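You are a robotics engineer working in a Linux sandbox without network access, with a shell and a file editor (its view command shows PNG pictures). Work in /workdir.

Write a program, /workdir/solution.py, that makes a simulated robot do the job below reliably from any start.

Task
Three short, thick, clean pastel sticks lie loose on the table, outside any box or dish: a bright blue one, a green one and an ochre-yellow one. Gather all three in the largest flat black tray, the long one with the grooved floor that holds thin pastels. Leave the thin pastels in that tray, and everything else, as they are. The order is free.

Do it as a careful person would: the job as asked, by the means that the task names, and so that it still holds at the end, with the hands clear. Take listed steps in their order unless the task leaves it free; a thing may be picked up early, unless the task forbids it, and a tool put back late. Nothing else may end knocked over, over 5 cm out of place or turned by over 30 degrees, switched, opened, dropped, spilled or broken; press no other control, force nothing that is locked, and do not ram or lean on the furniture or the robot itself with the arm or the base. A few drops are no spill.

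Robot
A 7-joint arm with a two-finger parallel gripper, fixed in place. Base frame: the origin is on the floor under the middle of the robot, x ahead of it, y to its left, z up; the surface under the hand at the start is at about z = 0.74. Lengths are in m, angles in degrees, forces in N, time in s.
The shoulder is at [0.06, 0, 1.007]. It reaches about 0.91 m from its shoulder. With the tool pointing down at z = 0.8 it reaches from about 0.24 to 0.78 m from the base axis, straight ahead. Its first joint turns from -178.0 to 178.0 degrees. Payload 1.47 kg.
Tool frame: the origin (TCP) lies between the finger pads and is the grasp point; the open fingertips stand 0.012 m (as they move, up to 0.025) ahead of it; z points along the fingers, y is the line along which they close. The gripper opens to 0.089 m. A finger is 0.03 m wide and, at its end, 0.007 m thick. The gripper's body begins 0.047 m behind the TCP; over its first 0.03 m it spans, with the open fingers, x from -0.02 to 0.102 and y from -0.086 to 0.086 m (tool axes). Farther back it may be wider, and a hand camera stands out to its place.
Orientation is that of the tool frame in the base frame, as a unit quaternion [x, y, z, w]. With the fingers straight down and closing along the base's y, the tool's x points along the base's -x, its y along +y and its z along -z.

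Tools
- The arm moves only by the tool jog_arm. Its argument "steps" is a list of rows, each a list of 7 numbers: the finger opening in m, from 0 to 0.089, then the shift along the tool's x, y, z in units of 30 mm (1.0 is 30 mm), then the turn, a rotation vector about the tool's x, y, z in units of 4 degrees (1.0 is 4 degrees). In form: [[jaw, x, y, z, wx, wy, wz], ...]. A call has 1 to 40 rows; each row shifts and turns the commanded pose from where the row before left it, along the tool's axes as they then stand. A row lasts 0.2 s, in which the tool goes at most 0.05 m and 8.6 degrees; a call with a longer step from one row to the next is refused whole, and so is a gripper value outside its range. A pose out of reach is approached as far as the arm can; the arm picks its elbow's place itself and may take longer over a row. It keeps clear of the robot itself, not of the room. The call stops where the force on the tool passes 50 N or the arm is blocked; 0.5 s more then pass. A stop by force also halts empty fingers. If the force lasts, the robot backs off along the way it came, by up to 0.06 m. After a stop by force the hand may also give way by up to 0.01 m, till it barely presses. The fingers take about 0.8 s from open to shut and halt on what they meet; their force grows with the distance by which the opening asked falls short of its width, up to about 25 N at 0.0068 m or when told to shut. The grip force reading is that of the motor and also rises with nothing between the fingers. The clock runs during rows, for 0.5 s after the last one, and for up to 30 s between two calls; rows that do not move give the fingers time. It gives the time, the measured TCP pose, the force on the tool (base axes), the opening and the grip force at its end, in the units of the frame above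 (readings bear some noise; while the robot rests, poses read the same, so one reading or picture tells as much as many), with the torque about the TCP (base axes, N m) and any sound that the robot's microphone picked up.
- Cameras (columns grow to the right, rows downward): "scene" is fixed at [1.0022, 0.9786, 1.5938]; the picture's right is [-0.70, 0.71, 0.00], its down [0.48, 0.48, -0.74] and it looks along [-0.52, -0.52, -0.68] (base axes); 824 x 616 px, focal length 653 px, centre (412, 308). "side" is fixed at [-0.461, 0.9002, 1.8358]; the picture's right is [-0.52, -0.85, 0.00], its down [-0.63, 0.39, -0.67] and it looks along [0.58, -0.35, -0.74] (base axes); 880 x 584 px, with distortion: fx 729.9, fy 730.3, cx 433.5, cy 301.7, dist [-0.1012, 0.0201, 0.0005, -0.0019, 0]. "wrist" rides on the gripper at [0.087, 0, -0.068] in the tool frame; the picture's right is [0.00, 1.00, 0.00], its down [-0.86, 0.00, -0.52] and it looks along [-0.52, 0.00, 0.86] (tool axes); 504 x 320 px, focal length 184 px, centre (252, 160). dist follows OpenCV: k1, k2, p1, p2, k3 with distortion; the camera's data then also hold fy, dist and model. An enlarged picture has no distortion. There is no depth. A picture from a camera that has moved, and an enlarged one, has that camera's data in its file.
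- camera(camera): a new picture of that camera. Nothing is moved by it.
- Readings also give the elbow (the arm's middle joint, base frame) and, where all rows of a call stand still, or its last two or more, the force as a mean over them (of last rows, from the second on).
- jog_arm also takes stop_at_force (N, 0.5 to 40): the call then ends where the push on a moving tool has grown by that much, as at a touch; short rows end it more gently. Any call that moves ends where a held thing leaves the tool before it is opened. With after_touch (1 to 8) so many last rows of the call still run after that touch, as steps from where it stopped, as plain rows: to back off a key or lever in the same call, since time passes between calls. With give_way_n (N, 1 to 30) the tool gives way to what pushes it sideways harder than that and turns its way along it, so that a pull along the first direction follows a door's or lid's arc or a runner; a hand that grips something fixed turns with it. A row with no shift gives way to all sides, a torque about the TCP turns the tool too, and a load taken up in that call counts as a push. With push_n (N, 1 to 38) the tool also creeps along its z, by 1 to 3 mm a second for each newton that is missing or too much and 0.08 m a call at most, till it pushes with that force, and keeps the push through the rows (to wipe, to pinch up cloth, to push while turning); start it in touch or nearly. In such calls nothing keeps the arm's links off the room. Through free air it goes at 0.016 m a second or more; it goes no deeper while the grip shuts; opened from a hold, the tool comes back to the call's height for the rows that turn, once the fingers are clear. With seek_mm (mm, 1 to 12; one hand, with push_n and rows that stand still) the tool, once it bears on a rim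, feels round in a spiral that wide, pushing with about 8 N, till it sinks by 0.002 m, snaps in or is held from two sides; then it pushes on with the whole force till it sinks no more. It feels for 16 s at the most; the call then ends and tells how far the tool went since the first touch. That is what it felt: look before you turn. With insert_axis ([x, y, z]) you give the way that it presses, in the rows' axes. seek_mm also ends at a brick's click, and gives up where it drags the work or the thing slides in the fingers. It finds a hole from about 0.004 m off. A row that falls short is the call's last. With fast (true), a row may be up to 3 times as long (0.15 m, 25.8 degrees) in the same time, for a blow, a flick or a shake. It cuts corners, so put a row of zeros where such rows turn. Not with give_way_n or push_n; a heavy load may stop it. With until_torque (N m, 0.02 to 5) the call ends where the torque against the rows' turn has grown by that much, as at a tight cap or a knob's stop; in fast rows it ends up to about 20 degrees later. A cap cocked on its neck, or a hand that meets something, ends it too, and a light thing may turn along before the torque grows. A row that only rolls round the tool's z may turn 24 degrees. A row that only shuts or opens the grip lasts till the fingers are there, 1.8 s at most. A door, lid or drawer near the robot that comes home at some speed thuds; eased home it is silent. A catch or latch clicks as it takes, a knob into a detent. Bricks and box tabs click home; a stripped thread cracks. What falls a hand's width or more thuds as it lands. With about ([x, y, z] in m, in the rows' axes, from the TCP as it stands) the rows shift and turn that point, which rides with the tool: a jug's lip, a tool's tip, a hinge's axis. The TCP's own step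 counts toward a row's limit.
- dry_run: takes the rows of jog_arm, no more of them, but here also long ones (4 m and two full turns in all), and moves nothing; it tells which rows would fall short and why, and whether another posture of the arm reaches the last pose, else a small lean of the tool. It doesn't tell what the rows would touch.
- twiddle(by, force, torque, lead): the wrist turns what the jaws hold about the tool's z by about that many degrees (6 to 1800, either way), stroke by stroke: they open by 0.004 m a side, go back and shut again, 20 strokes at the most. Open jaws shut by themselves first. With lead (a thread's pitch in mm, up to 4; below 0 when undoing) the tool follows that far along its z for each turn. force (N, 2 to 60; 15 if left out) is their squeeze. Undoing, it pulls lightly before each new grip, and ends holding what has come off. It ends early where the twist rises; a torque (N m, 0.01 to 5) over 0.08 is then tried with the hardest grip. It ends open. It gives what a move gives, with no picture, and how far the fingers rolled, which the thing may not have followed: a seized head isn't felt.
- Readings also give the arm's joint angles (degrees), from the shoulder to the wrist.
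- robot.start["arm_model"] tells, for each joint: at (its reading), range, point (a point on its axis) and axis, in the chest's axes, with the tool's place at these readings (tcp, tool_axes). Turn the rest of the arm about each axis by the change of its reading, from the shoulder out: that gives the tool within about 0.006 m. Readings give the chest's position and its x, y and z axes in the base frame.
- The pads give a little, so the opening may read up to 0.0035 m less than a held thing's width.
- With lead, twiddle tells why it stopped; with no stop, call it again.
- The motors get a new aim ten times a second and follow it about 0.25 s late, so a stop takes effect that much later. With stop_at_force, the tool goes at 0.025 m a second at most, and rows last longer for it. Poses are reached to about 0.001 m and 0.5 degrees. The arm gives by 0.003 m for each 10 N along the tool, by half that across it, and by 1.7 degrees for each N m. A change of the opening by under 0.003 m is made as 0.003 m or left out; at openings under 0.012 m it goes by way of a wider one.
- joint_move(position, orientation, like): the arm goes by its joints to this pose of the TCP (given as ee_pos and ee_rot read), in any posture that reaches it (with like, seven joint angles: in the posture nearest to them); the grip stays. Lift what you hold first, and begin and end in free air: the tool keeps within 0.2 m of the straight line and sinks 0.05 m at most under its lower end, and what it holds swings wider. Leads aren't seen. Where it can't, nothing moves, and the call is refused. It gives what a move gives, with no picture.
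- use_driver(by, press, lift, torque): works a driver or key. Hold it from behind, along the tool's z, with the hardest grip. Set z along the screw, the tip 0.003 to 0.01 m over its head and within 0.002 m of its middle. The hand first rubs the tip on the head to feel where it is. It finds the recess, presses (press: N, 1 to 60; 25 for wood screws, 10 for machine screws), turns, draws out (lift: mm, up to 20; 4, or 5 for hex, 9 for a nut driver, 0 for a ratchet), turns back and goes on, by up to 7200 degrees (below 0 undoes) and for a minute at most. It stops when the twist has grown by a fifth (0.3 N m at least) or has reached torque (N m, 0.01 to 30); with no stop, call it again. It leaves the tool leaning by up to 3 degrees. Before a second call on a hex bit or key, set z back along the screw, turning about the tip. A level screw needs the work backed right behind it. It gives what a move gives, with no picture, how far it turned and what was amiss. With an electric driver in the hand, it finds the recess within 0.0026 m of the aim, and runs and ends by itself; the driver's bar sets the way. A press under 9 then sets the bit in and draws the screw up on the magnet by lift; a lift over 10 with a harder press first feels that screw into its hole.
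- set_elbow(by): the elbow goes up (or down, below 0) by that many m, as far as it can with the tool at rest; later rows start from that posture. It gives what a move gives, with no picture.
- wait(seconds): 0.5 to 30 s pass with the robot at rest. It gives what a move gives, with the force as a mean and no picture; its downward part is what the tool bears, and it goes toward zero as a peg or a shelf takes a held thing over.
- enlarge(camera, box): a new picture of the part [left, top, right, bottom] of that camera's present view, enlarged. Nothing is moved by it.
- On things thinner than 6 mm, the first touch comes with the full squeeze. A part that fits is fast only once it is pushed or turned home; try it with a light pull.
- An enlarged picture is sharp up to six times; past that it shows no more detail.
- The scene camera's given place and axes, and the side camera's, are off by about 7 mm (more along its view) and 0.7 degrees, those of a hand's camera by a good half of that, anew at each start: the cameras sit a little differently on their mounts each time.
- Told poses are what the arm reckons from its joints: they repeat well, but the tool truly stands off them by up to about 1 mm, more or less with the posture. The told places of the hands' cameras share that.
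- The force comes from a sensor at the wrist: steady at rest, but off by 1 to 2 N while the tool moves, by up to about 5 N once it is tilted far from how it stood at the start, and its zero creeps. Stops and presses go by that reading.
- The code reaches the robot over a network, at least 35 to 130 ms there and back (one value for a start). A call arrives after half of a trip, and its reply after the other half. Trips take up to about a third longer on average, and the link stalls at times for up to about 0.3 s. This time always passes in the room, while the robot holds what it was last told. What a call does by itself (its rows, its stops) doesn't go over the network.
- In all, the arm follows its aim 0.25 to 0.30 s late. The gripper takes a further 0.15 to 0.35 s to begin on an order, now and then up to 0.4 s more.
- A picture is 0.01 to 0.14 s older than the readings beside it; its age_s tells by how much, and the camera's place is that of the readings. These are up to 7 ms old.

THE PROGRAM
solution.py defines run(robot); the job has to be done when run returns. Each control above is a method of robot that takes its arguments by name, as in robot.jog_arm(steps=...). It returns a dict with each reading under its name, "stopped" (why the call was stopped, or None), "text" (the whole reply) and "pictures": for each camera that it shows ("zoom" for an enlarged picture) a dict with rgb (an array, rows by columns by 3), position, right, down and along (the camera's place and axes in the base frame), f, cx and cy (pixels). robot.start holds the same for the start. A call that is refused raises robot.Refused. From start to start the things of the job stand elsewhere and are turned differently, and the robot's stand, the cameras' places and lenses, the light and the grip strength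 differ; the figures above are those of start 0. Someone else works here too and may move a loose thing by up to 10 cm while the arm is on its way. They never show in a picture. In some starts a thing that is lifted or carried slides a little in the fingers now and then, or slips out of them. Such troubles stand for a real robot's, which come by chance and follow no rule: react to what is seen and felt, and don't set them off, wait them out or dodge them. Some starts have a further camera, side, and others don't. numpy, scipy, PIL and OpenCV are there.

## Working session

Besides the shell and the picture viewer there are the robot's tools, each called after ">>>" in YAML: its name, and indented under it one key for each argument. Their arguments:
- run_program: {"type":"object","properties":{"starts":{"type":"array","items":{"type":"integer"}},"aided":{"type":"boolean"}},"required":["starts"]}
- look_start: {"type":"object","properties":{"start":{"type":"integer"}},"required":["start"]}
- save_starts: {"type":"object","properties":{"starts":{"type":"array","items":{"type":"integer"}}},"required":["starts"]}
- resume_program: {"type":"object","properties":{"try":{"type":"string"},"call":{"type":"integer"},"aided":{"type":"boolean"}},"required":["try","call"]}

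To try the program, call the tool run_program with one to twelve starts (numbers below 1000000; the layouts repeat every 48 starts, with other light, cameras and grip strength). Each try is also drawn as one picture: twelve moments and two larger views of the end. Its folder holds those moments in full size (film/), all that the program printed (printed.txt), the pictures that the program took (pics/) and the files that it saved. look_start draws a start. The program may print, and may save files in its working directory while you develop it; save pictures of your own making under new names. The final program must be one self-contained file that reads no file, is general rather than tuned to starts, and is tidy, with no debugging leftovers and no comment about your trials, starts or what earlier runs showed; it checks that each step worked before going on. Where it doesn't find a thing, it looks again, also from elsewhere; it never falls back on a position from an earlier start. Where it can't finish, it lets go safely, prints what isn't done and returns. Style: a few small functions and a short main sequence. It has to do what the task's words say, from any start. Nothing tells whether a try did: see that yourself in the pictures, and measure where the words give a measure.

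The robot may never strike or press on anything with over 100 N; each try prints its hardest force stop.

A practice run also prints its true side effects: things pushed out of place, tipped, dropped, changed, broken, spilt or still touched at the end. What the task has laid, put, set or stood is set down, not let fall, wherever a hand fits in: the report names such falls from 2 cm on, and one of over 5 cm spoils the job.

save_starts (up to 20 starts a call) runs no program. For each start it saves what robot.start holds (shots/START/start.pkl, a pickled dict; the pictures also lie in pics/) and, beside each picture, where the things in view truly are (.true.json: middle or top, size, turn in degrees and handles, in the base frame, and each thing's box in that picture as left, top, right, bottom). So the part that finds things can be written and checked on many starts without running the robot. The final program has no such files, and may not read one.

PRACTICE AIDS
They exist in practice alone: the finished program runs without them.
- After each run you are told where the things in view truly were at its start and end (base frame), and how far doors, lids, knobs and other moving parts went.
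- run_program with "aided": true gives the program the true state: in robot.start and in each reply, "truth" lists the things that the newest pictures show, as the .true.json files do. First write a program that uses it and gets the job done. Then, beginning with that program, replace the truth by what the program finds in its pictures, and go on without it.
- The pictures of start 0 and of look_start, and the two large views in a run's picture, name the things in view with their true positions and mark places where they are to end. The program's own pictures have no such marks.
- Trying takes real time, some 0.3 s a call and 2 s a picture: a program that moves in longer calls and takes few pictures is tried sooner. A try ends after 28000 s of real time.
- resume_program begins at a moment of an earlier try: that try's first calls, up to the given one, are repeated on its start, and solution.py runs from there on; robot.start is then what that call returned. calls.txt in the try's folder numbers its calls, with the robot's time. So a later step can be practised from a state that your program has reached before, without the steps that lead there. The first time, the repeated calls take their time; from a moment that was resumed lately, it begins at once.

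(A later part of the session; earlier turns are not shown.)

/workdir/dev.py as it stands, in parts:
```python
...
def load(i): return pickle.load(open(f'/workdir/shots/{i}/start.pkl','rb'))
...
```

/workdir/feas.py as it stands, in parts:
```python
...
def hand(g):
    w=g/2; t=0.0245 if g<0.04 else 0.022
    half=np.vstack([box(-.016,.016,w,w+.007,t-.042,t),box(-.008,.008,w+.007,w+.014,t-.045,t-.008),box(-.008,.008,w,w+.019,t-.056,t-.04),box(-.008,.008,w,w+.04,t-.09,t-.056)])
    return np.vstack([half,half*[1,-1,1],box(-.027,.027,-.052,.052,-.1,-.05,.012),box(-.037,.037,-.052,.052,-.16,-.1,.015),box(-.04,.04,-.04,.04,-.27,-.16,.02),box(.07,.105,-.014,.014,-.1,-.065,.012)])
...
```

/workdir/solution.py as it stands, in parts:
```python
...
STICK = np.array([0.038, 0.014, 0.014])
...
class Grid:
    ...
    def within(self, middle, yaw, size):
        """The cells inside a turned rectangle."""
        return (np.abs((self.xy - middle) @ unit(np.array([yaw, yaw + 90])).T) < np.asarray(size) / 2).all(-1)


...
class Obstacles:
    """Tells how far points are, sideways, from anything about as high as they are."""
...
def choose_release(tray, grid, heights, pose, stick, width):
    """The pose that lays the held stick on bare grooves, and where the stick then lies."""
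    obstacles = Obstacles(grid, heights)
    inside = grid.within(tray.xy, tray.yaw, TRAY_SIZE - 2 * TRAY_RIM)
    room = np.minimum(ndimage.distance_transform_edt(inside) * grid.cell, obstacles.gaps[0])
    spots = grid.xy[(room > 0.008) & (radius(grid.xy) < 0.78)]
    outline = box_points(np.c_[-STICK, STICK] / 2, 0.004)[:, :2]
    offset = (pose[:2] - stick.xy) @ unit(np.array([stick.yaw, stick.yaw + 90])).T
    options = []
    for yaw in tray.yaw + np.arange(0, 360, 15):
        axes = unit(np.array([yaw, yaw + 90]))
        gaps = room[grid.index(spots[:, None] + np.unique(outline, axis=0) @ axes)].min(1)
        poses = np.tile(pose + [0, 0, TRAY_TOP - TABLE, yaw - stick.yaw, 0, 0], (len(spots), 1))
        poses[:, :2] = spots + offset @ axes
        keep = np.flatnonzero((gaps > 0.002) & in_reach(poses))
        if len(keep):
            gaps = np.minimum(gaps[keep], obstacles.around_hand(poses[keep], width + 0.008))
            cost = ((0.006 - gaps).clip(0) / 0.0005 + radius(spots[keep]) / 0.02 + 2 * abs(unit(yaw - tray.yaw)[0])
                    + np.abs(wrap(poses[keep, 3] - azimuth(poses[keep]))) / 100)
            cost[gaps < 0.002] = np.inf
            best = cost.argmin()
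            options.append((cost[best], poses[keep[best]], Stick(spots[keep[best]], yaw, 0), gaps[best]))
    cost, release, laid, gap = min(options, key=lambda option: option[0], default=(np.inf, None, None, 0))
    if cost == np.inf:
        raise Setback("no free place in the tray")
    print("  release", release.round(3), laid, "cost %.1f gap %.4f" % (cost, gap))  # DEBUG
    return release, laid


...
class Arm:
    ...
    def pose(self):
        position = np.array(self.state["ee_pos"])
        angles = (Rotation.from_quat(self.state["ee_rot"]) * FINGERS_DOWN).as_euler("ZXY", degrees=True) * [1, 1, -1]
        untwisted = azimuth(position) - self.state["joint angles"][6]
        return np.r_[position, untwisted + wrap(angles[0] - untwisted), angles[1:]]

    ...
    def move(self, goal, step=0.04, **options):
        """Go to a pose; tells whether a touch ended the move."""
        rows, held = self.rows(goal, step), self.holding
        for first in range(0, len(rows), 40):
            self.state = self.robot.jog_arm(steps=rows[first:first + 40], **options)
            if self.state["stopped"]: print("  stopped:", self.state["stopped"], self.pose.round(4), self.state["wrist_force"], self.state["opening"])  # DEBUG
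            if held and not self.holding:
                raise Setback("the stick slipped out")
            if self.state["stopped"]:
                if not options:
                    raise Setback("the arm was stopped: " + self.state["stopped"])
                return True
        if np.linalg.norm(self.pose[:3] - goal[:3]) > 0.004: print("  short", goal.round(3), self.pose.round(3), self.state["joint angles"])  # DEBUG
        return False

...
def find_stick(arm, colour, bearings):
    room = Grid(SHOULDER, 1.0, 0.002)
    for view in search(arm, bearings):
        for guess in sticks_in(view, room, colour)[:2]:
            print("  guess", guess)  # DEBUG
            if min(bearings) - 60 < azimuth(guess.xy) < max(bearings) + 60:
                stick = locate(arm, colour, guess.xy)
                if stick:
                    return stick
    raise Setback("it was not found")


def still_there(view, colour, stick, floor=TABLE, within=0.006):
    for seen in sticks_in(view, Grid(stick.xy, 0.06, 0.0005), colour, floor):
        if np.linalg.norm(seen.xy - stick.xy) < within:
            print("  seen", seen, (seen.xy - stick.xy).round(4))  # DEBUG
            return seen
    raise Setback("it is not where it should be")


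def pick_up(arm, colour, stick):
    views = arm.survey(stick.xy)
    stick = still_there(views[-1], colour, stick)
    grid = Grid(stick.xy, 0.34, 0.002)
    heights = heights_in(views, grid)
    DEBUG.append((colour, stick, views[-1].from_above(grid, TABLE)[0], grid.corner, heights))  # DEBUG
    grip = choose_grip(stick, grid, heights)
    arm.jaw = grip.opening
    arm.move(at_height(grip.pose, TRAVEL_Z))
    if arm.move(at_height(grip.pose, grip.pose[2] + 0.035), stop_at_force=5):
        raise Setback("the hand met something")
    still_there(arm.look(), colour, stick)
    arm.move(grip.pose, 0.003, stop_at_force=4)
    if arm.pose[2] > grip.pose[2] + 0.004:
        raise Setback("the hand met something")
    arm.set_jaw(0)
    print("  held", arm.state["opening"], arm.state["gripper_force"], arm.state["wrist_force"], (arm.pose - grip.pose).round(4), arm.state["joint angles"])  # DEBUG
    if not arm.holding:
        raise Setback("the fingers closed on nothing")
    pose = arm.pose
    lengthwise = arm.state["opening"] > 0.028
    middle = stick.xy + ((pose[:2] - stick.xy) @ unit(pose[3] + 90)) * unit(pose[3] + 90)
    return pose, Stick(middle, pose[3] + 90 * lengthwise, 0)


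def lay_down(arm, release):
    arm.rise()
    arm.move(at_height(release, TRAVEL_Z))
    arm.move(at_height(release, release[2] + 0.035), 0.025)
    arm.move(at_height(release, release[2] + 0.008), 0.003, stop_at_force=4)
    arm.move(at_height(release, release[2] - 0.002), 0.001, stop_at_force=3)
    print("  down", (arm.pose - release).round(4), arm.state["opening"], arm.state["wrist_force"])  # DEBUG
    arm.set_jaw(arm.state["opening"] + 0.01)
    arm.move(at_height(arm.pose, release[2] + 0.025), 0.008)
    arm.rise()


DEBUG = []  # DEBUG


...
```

```bash
cd /workdir && sed -n 274,370p solution.py; cat runs/005_start0/printed.txt; ls runs/005_start0 runs/005_start0/pics | head -80; nproc
```

```text
    own_energy, size = energy(own) + 0.01, main.rgb.shape[1::-1]
    usable = [cv2.erode(view.clear, np.ones((5, 5), np.uint8), borderValue=0) for view in others]
    levels = main.position[2] - 1 / np.arange(1 / (above + 0.012), 1 / (above - 0.135), 0.04)
    least, best = np.ones(size[::-1], np.float32), np.zeros(size[::-1], np.int16)
    for level, z in enumerate(levels):
        costs = []
        for view, theirs, mask in zip(others, details, usable):
            warp = main.homography(z) @ np.linalg.inv(view.homography(z))
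            theirs = cv2.warpPerspective(theirs, warp, size)
            cost = (energy(own - theirs) + 0.01) / (own_energy + energy(theirs))
            costs.append(np.where(cv2.warpPerspective(mask, warp, size, flags=cv2.INTER_NEAREST), cost, 0.5))
        cost = np.sort(np.dstack(costs))[..., :3] @ np.float32([0.42, 0.42, 0.16])
        best[cost < least] = level
        least = np.minimum(least, cost)
    best[(least > 0.28) | (main.clear == 0)] = -9
    cv2.filterSpeckles(best, -9, 30, 2)
    rows, columns = np.nonzero(best >= 0)
    rays = main.rays(np.c_[columns, rows])
    return main.position + rays * ((levels[best[rows, columns]] - main.position[2]) / rays[:, 2])[:, None]


def heights_in(views, grid):
    """The height of whatever stands in each cell; zero for bare table."""
    points = np.vstack([surface_points(main, [view for view in views if view is not main]) for main in views[2:]])
    points[:, 2] -= TABLE
    level = np.abs(points[:, 2]) < 0.004
    if level.sum() > 500:
        points[:, 2] -= np.median(points[level, 2])
    heights = np.zeros((grid.size,) * 2, np.float32)
    np.maximum.at(heights, grid.index(points), points[:, 2])
    heights[[0, -1]] = heights[:, [0, -1]] = 0
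    heights = cv2.morphologyEx(heights, cv2.MORPH_CLOSE, np.ones((3, 3), np.uint8))
    return np.where(heights > 0.0045, heights, 0)


# ---------------------------------------------------------------- choosing poses

class Obstacles:
    """Tells how far points are, sideways, from anything about as high as they are."""
    LAYER = 0.003

    def __init__(self, grid, heights):
        self.grid = grid
        self.gaps = np.array([cv2.distanceTransform(np.uint8(heights <= max(0, 0.93 * z - 0.001)), cv2.DIST_L2, 5)
                              for z in np.arange(0, 0.16, self.LAYER)]).clip(0, 100) * grid.cell

    def gap(self, points):
        layer = ((points[..., 2] - TABLE) / self.LAYER).astype(int).clip(0, len(self.gaps) - 1)
        return self.gaps[(layer, *self.grid.index(points))].min(-1)

    def around_hand(self, poses, opening):
        points, gaps = np.float32(hand_points(opening)), []
        for part in np.array_split(poses, len(poses) // 500 + 1):
            hand = points @ rotation(part).as_matrix().transpose(0, 2, 1) + part[:, None, :3]
            wrist = wrist_centre(part)[:, None]
            underside = wrist + (SHOULDER - wrist) * np.linspace(-0.05, 0.25, 12)[:, None] - [0, 0, 0.055]
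            gaps.append(np.minimum(self.gap(hand), self.gap(underside) - 0.04))
        return np.concatenate(gaps)


def grip_poses(stick, base, skews, shifts, opening):
    """Poses with the fingertips just over the table on either side of the stick."""
    choices = np.array(list(itertools.product(skews, shifts, (0, 180), (0, -8, 8, -16, 16), range(0, 61, 5))))
    skew, shift, flip, lean, tilt = choices.T
    poses = np.zeros((len(choices), 6))
    poses[:, 3:] = np.c_[stick.yaw + base + skew + flip, lean, tilt]
    turn = rotation(poses)
    pinch = turn.apply(np.c_[-0.016 * np.minimum(1, tilt / 30), 0 * tilt, np.full(len(tilt), 0.0245)])
    poses[:, :2] = stick.xy + shift[:, None] * unit(stick.yaw) - pinch[:, :2]
    tips = box_points(hand_boxes(opening)[0], 1)
    tips = np.vstack([tips, tips * [1, -1, 1]])
    poses[:, 2] = TABLE + 0.0025 - (turn.as_matrix()[:, 2] @ tips.T).min(1)
    awkward = (np.abs(tilt - 15) / 20 + (lean / 7) ** 2 + (skew / 12) ** 2 + np.abs(shift) / 0.008
               + np.abs(wrap(poses[:, 3] - azimuth(poses))) / 100)
    usable = in_reach(poses)
    return poses[usable], awkward[usable]


def choose_grip(stick, grid, heights):
    """The plainest grip that leaves room around the hand."""
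    obstacles = Obstacles(grid, np.where(grid.within(stick.xy, stick.yaw, STICK[:2] + 0.016) & (heights < 0.03), 0, heights))
    across = [(0, (0,), (0, -0.008, 0.008), 0.036, 0), (0, (0,), (0, -0.008, 0.008), 0.026, 1),
              (0, (-10, 10, -20, 20), (0, -0.008, 0.008), 0.038, 0), (0, (-30, 30), (0, -0.008, 0.008), 0.042, 0)]
    by_the_ends = [(90, (0, -10, 10), (0,), 0.052, 2)]
    options = []
    for base, skews, shifts, opening, extra in across + by_the_ends:
        poses, awkward = grip_poses(stick, base, skews, shifts, opening)
        if len(poses):
            gaps = obstacles.around_hand(poses, opening)
            cost = np.where(gaps > 0.003, awkward + extra + (0.012 - gaps).clip(0) / 0.0012, np.inf)
            options.append((cost.min(), Grip(poses[cost.argmin()], opening), gaps[cost.argmin()]))
    cost, grip, gap = min(options, key=lambda option: option[0], default=(np.inf, None, 0))
    if cost == np.inf:
        raise Setback("no room or reach for a grip")
    print("  grip", grip.pose.round(3), grip.opening, "cost %.1f gap %.4f" % (cost, gap))  # DEBUG
    return grip

[59.1, -22.3, 16.6, 136.5, 7.0, 65.1, -6.0]
  rough Tray(xy=array([0.735 , 0.3625]), yaw=0, score=0.244510218501091)
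mount [ 1.  -1.1  3.6] [0.06 0.03 0.65]
  tray Tray(xy=array([0.745 , 0.3845]), yaw=np.float64(0.0), score=0.19358761608600616)
blue 24.2
  guess Stick(xy=array([0.27292486, 0.69206936]), yaw=np.float64(87.8404838776661), misfit=np.float64(0.29884420982083326))
  seen Stick(xy=array([0.27895689, 0.68836607]), yaw=np.float64(91.98307275880867), misfit=np.float64(0.16483490130565878)) [-0.0006  0.0006]
  grip [ 0.275  0.69   0.772 91.983 -8.    15.   ] 0.026 cost 2.5 gap 0.0140
  seen Stick(xy=array([0.27966609, 0.68734309]), yaw=np.float64(91.34156673759439), misfit=np.float32(0.29306352)) [ 0.0007 -0.001 ]
  held 0.0148 25.5 [0.9, -0.2, 1.6] [ 1.000e-04 -2.000e-04  1.400e-03 -2.907e-01 -3.212e-01 -4.660e-02] [67.8, 52.7, 7.5, 76.5, -14.7, 34.9, -10.4]
  release [ 0.547  0.368  0.786 90.    -8.321 14.953] Stick(xy=array([0.547 , 0.3665]), yaw=np.float64(90.0), misfit=0) cost 31.0 gap 0.0060
  stopped: stopped in row 11: the force on the tool changed by as much as was asked; the commanded pose now lies on the row's line, as far along as the tool got [ 0.5468  0.3669  0.7862 90.5108 -7.9985 14.8691] [0.4, 0.0, 0.9] 0.0148
  down [-2.000e-04 -7.000e-04  5.000e-04  5.108e-01  3.226e-01 -8.430e-02] 0.0148 [0.4, 0.0, 0.9]
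  seen Stick(xy=array([0.5495567 , 0.36559878]), yaw=np.float64(91.90038789620861), misfit=np.float64(0.26501406264175187)) [ 0.0026 -0.0009]
green 97.5
  guess Stick(xy=array([0.10487574, 0.77772781]), yaw=np.float64(73.49797762157905), misfit=np.float64(0.24135801324367864))
  seen Stick(xy=array([0.11188552, 0.77296422]), yaw=np.float64(78.18525789935877), misfit=np.float32(0.31357366)) [0.0005 0.0003]
  grip [ 0.119  0.773  0.776 78.185 16.    20.   ] 0.036 cost 5.5 gap 0.0308
  seen Stick(xy=array([0.11212769, 0.77223857]), yaw=np.float64(76.6956979307316), misfit=np.float32(0.66972405)) [ 0.0002 -0.0007]
  held 0.0151 25.0 [0.1, -0.7, -0.1] [ 7.000e-04  3.000e-04  1.000e-04 -4.832e-01 -1.812e-01 -2.888e-01] [71.1, 65.1, 21.2, 59.3, -6.6, 37.0, 6.6]
  release [ 0.561  0.295  0.788  0.    15.819 19.711] Stick(xy=array([0.559 , 0.2945]), yaw=np.float64(0.0), misfit=0) cost 31.3 gap 0.0060
  stopped: stopped in row 11: the force on the tool changed by as much as was asked; the commanded pose now lies on the row's line, as far along as the tool got [ 0.5622  0.2935  0.7881  0.1556 15.609  19.7827] [0.7, -0.5, 1.4] 0.0151
  down [ 0.001  -0.001   0.0005  0.1556 -0.2099  0.0714] 0.0151 [0.7, -0.5, 1.4]
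  seen Stick(xy=array([0.55928959, 0.30110582]), yaw=np.float64(-179.91314684031408), misfit=np.float32(0.2672795)) [0.0003 0.0066]
ochre 157.9
  guess Stick(xy=array([0.02373684, 0.65940789]), yaw=np.float64(-171.0876083166324), misfit=np.float64(0.3322618306780769))
  seen Stick(xy=array([0.03240658, 0.65410571]), yaw=np.float64(-174.26228491852146), misfit=np.float64(0.19761916247053046)) [0.0007 0.0005]
  grip [3.2000e-02 6.5500e-01 7.6800e-01 9.5738e+01 0.0000e+00 1.5000e+01] 0.052 cost 2.0 gap 0.0160
  seen Stick(xy=array([0.03314467, 0.6536338 ]), yaw=np.float64(-174.97423007888844), misfit=np.float64(0.23666806104214683)) [ 0.0007 -0.0005]
  held 0.0382 25.2 [-0.6, 0.9, 2.6] [-6.000e-04  5.000e-04  1.000e-04 -6.400e-03  4.810e-02  2.989e-01] [73.9, 44.0, 20.8, 96.0, -25.6, 28.7, 12.7]
  release [ 0.601  0.365  0.78  15.     0.048 15.299] Stick(xy=array([0.599 , 0.3645]), yaw=np.float64(105.0), misfit=0) cost 33.2 gap 0.0060
  stopped: stopped in row 10: the force on the tool changed by as much as was asked; the commanded pose now lies on the row's line, as far along as the tool got [ 6.01100e-01  3.64900e-01  7.80400e-01  1.53114e+01 -1.40000e-03
  1.55406e+01] [0.3, -0.2, 1.8] 0.0382
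  down [ 2.000e-04 -1.000e-04  6.000e-04  3.114e-01 -4.950e-02  2.417e-01] 0.0382 [0.3, -0.2, 1.8]
  seen Stick(xy=array([0.60002133, 0.36391065]), yaw=np.float64(105.49289240071911), misfit=np.float64(0.18644076339971663)) [ 0.001  -0.0006]
All three sticks are in the tray.
runs/005_start0:
calls.txt
debug.pkl
film
film.png
pics
printed.txt
solution.py

runs/005_start0/pics:
000_scene.json
000_scene.png
000_side.json
000_side.png
000_wrist.json
000_wrist.png
002_scene.json
002_scene.png
003_side.json
003_side.png
006_wrist.json
006_wrist.png
008_wrist.json
008_wrist.png
010_wrist.json
010_wrist.png
012_wrist.json
012_wrist.png
014_wrist.json
014_wrist.png
017_wrist.json
017_wrist.png
020_wrist.json
020_wrist.png
022_wrist.json
022_wrist.png
023_scene.json
023_scene.png
024_side.json
024_side.png
026_wrist.json
026_wrist.png
029_wrist.json
029_wrist.png
031_wrist.json
031_wrist.png
033_wrist.json
033_wrist.png
035_wrist.json
035_wrist.png
038_wrist.json
038_wrist.png
043_wrist.json
043_wrist.png
058_wrist.json
058_wrist.png
059_scene.json
059_scene.png
060_side.json
060_side.png
062_wrist.json
062_wrist.png
065_wrist.json
065_wrist.png
067_wrist.json
067_wrist.png
069_wrist.json
069_wrist.png
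071_wrist.json
071_wrist.png
074_wrist.json
074_wrist.png
078_wrist.json
078_wrist.png
093_wrist.json
093_wrist.png
094_scene.json
094_scene.png
095_side.json
095_side.png
2
```

View /workdir/runs/005_start0/film.png

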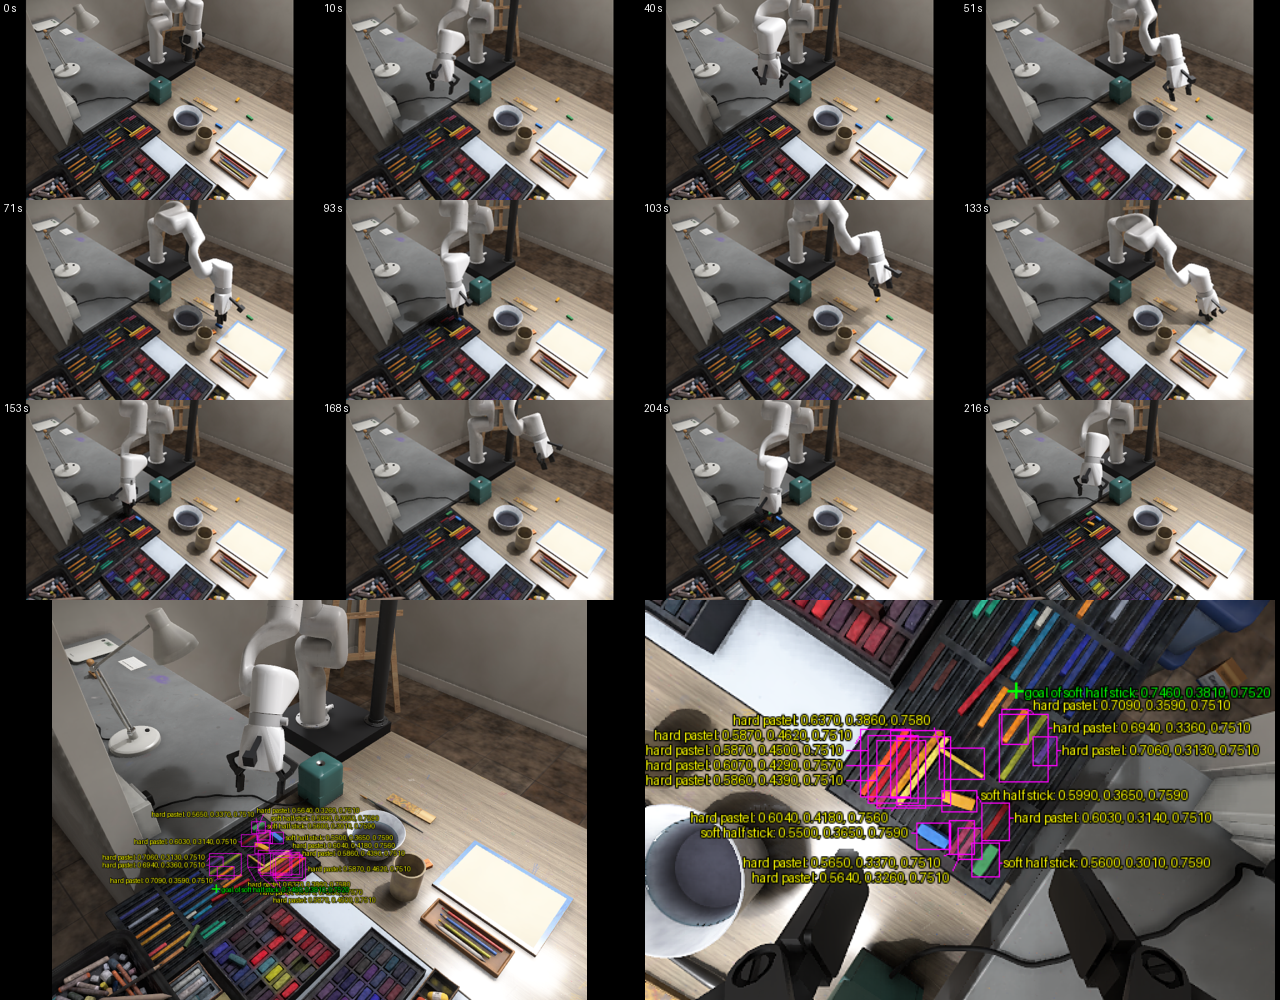

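View /workdir/view/a.png

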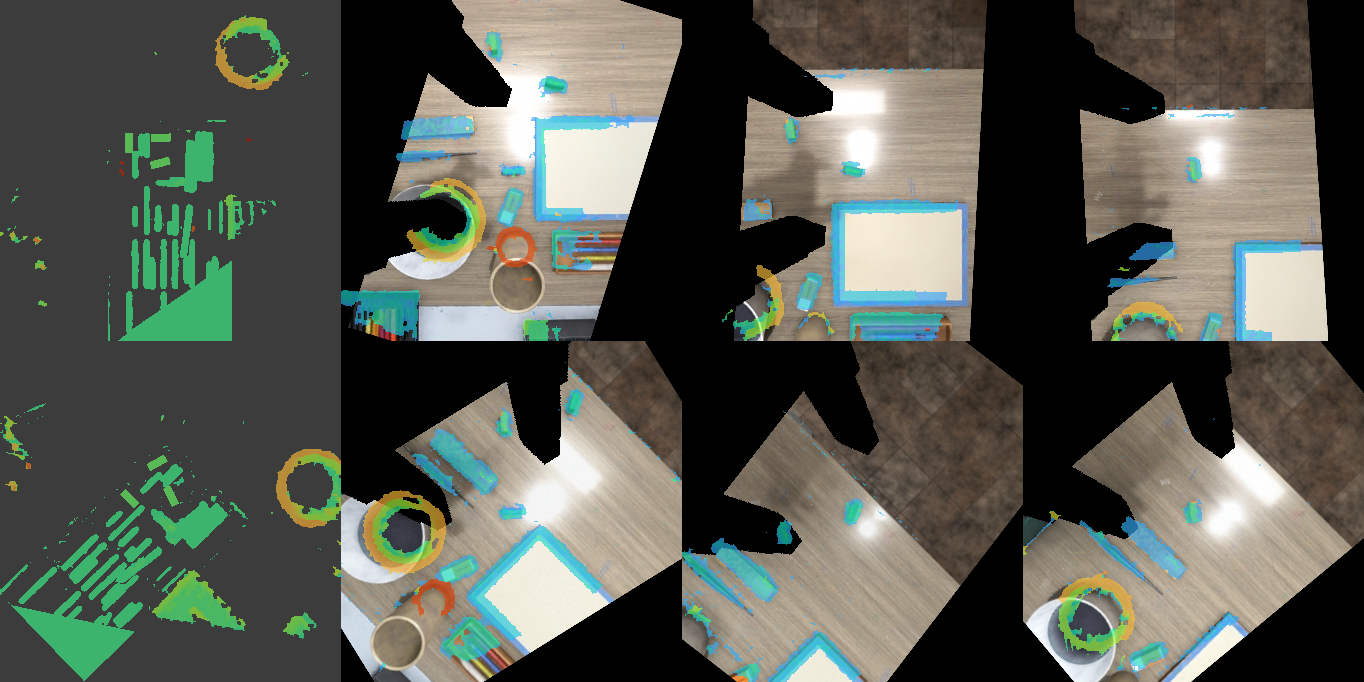

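```bash
cd /workdir && cat > t10.py <<'E'
import pickle,numpy as np,cv2
out=[]
for r in ('runs/005_start0','runs/005_start27'):
    row=[]
    for name,obj,rgb,corner,H in pickle.load(open(r+'/debug.pkl','rb'))[1:]:
        c=slice(170-30,170+31)
        h=H[c,c]; col=cv2.applyColorMap((np.clip(h/0.03,0,1)*255).astype('u1'),cv2.COLORMAP_TURBO)
        im=np.where(h[...,None]>0,0.5*col+0.5*rgb[c,c,::-1],rgb[c,c,::-1]).astype('u1')
        row.append(cv2.resize(im,None,fx=6,fy=6,interpolation=cv2.INTER_NEAREST)); print(name,h.max())
    out.append(np.hstack(row))
cv2.imwrite('view/a.png',np.vstack(out))
E
python3 t10.py; cat runs/005_start0/calls.txt | cut -c1-150 | head -70
```

```text
blue 0.05932121
green 0.023967605
ochre 0.02395775
blue 0.029055601
green 0.020019162
ochre 0.022714036
1 3.2 s jog_arm
2 3.3 s camera
3 3.4 s camera
4 10.4 s jog_arm
5 10.4 s camera
6 11.7 s jog_arm
7 11.7 s camera
8 13.0 s jog_arm
9 13.0 s camera
10 14.1 s jog_arm
11 14.1 s camera
12 15.3 s jog_arm
13 15.4 s camera
14 17.6 s jog_arm
15 17.7 s camera
16 20.9 s jog_arm
17 21.0 s camera
18 24.2 s jog_arm
19 24.3 s camera
20 39.5 s camera
21 39.6 s camera
22 43.3 s jog_arm
23 43.4 s camera
24 45.2 s jog_arm
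25 45.3 s camera
26 46.5 s jog_arm
27 46.6 s camera
28 48.4 s jog_arm
29 48.5 s camera
30 49.6 s jog_arm
31 49.7 s camera
32 50.9 s jog_arm
33 51.0 s camera
34 65.5 s jog_arm
35 70.8 s jog_arm
36 70.9 s camera
37 73.9 s jog_arm
38 75.5 s jog_arm
39 80.2 s jog_arm
40 83.4 s jog_arm
41 85.0 s jog_arm
42 87.4 s jog_arm
43 90.4 s jog_arm
44 91.8 s jog_arm
45 93.2 s jog_arm
46 94.8 s jog_arm
47 97.5 s jog_arm
48 97.5 s camera
49 97.6 s camera
50 97.7 s camera
51 102.2 s jog_arm
52 102.2 s camera
53 103.4 s jog_arm
54 103.5 s camera
55 105.5 s jog_arm
56 105.5 s camera
57 107.3 s jog_arm
58 107.4 s camera
59 108.6 s jog_arm
60 108.6 s camera
61 110.6 s jog_arm
62 110.7 s camera
63 124.7 s jog_arm
64 129.8 s jog_arm
65 130.2 s camera
66 133.3 s jog_arm
67 134.9 s jog_arm
68 139.5 s jog_arm
69 144.1 s jog_arm
70 145.7 s jog_arm
```

View /workdir/view/a.png

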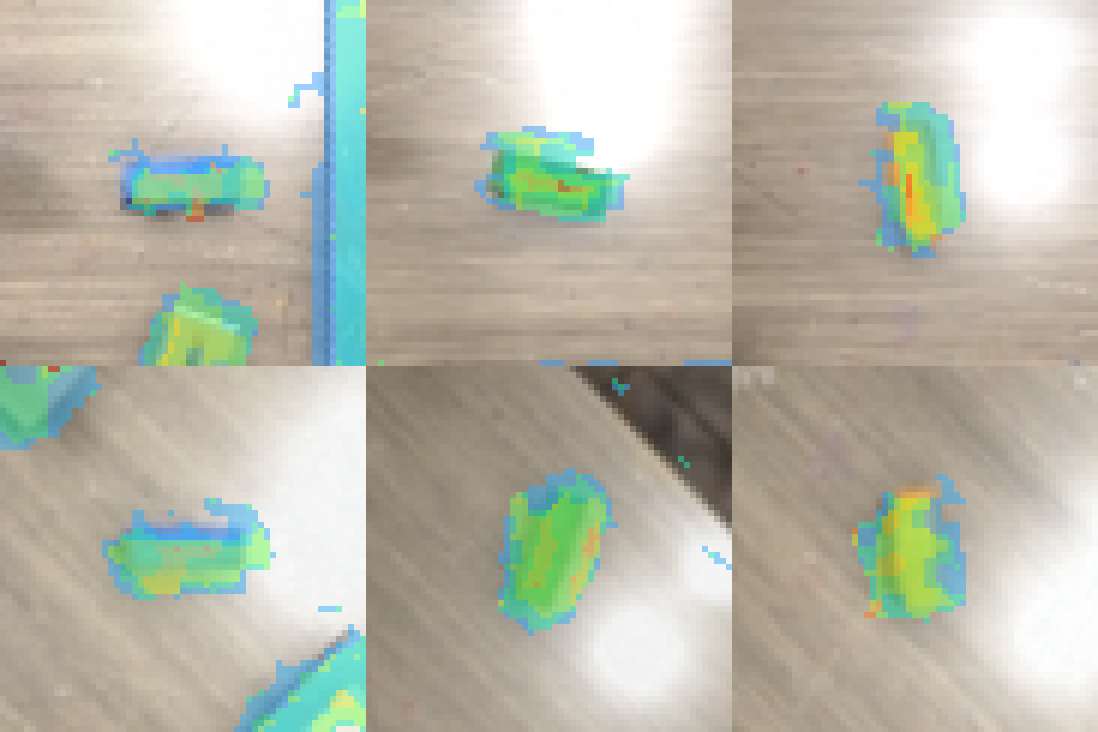

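```bash
cd /workdir && cp solution.py v1.py && python3 - <<'E'
s=open('solution.py').read()
s=s.replace('''def choose_grip(stick, grid, heights):
    """The plainest grip that leaves room around the hand."""
    obstacles = Obstacles(grid, np.where(grid.within(stick.xy, stick.yaw, STICK[:2] + 0.016) & (heights < 0.03), 0, heights))
''','''def without_stick(stick, grid, heights):
    """The heights less the stick and the blur round it; what reaches in from farther off stays."""
    body, blur = (grid.within(stick.xy, stick.yaw, STICK[:2] + margin) for margin in (0.012, 0.034))
    others = ndimage.binary_dilation((heights > 0) & ~blur, iterations=4, mask=heights > 0)
    tall = ndimage.binary_propagation((heights > 0.03) & ~blur, mask=heights > 0.03)
    return heights * (others & ~body | tall)


def choose_grip(stick, grid, heights):
    """The plainest grip that leaves room around the hand."""
    obstacles = Obstacles(grid, without_stick(stick, grid, heights))
''')
s=s.replace("(lean / 7) ** 2","(lean / 5.5) ** 2")
s=s.replace('''    heights[[0, -1]] = heights[:, [0, -1]] = 0
    heights = cv2.morphologyEx(heights, cv2.MORPH_CLOSE, np.ones((3, 3), np.uint8))
    return np.where(heights > 0.0045, heights, 0)
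''','''    heights[[0, -1]] = heights[:, [0, -1]] = 0
    heights = cv2.morphologyEx(heights, cv2.MORPH_CLOSE, np.ones((3, 3), np.uint8))
    heights = np.minimum(heights, ndimage.rank_filter(heights, -9, 7))
    return np.where(heights > 0.0045, heights, 0)
''')
s=s.replace('DEBUG = []  # DEBUG','DEBUG = []  # DEBUG\nnp.set_printoptions(suppress=True, precision=3, linewidth=200, legacy="1.25")  # DEBUG')
s=s.replace('''print("  stopped:", self.state["stopped"], self.pose.round(4)''','''print("  stopped:", self.state["stopped"][:90 if "as much as" not in self.state["stopped"] else 17], self.pose.round(4)''')
s=s.replace('''            print("  guess", guess)  # DEBUG\n''','''            print("  guess", guess.xy)  # DEBUG\n''')
s=s.replace('''print("  seen", seen, (seen.xy - stick.xy).round(4))''','''print("  seen", seen.xy, round(seen.yaw), (1000 * (seen.xy - stick.xy)).round(1))''')
s=s.replace('''print("  release", release.round(3), laid, "cost''','''print("  release", release.round(3), "cost''')
s=s.replace('''arm.state["wrist_force"], (arm.pose - grip.pose).round(4), arm.state["joint angles"])''','''arm.state["wrist_force"])''')
s=s.replace('''            if held and not self.holding:
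''','''            if held and not self.holding:
                print(self.state["text"])  # DEBUG
''')
open('solution.py','w').write(s)
E
python3 -c "import solution"
```

```text
(no output)
```

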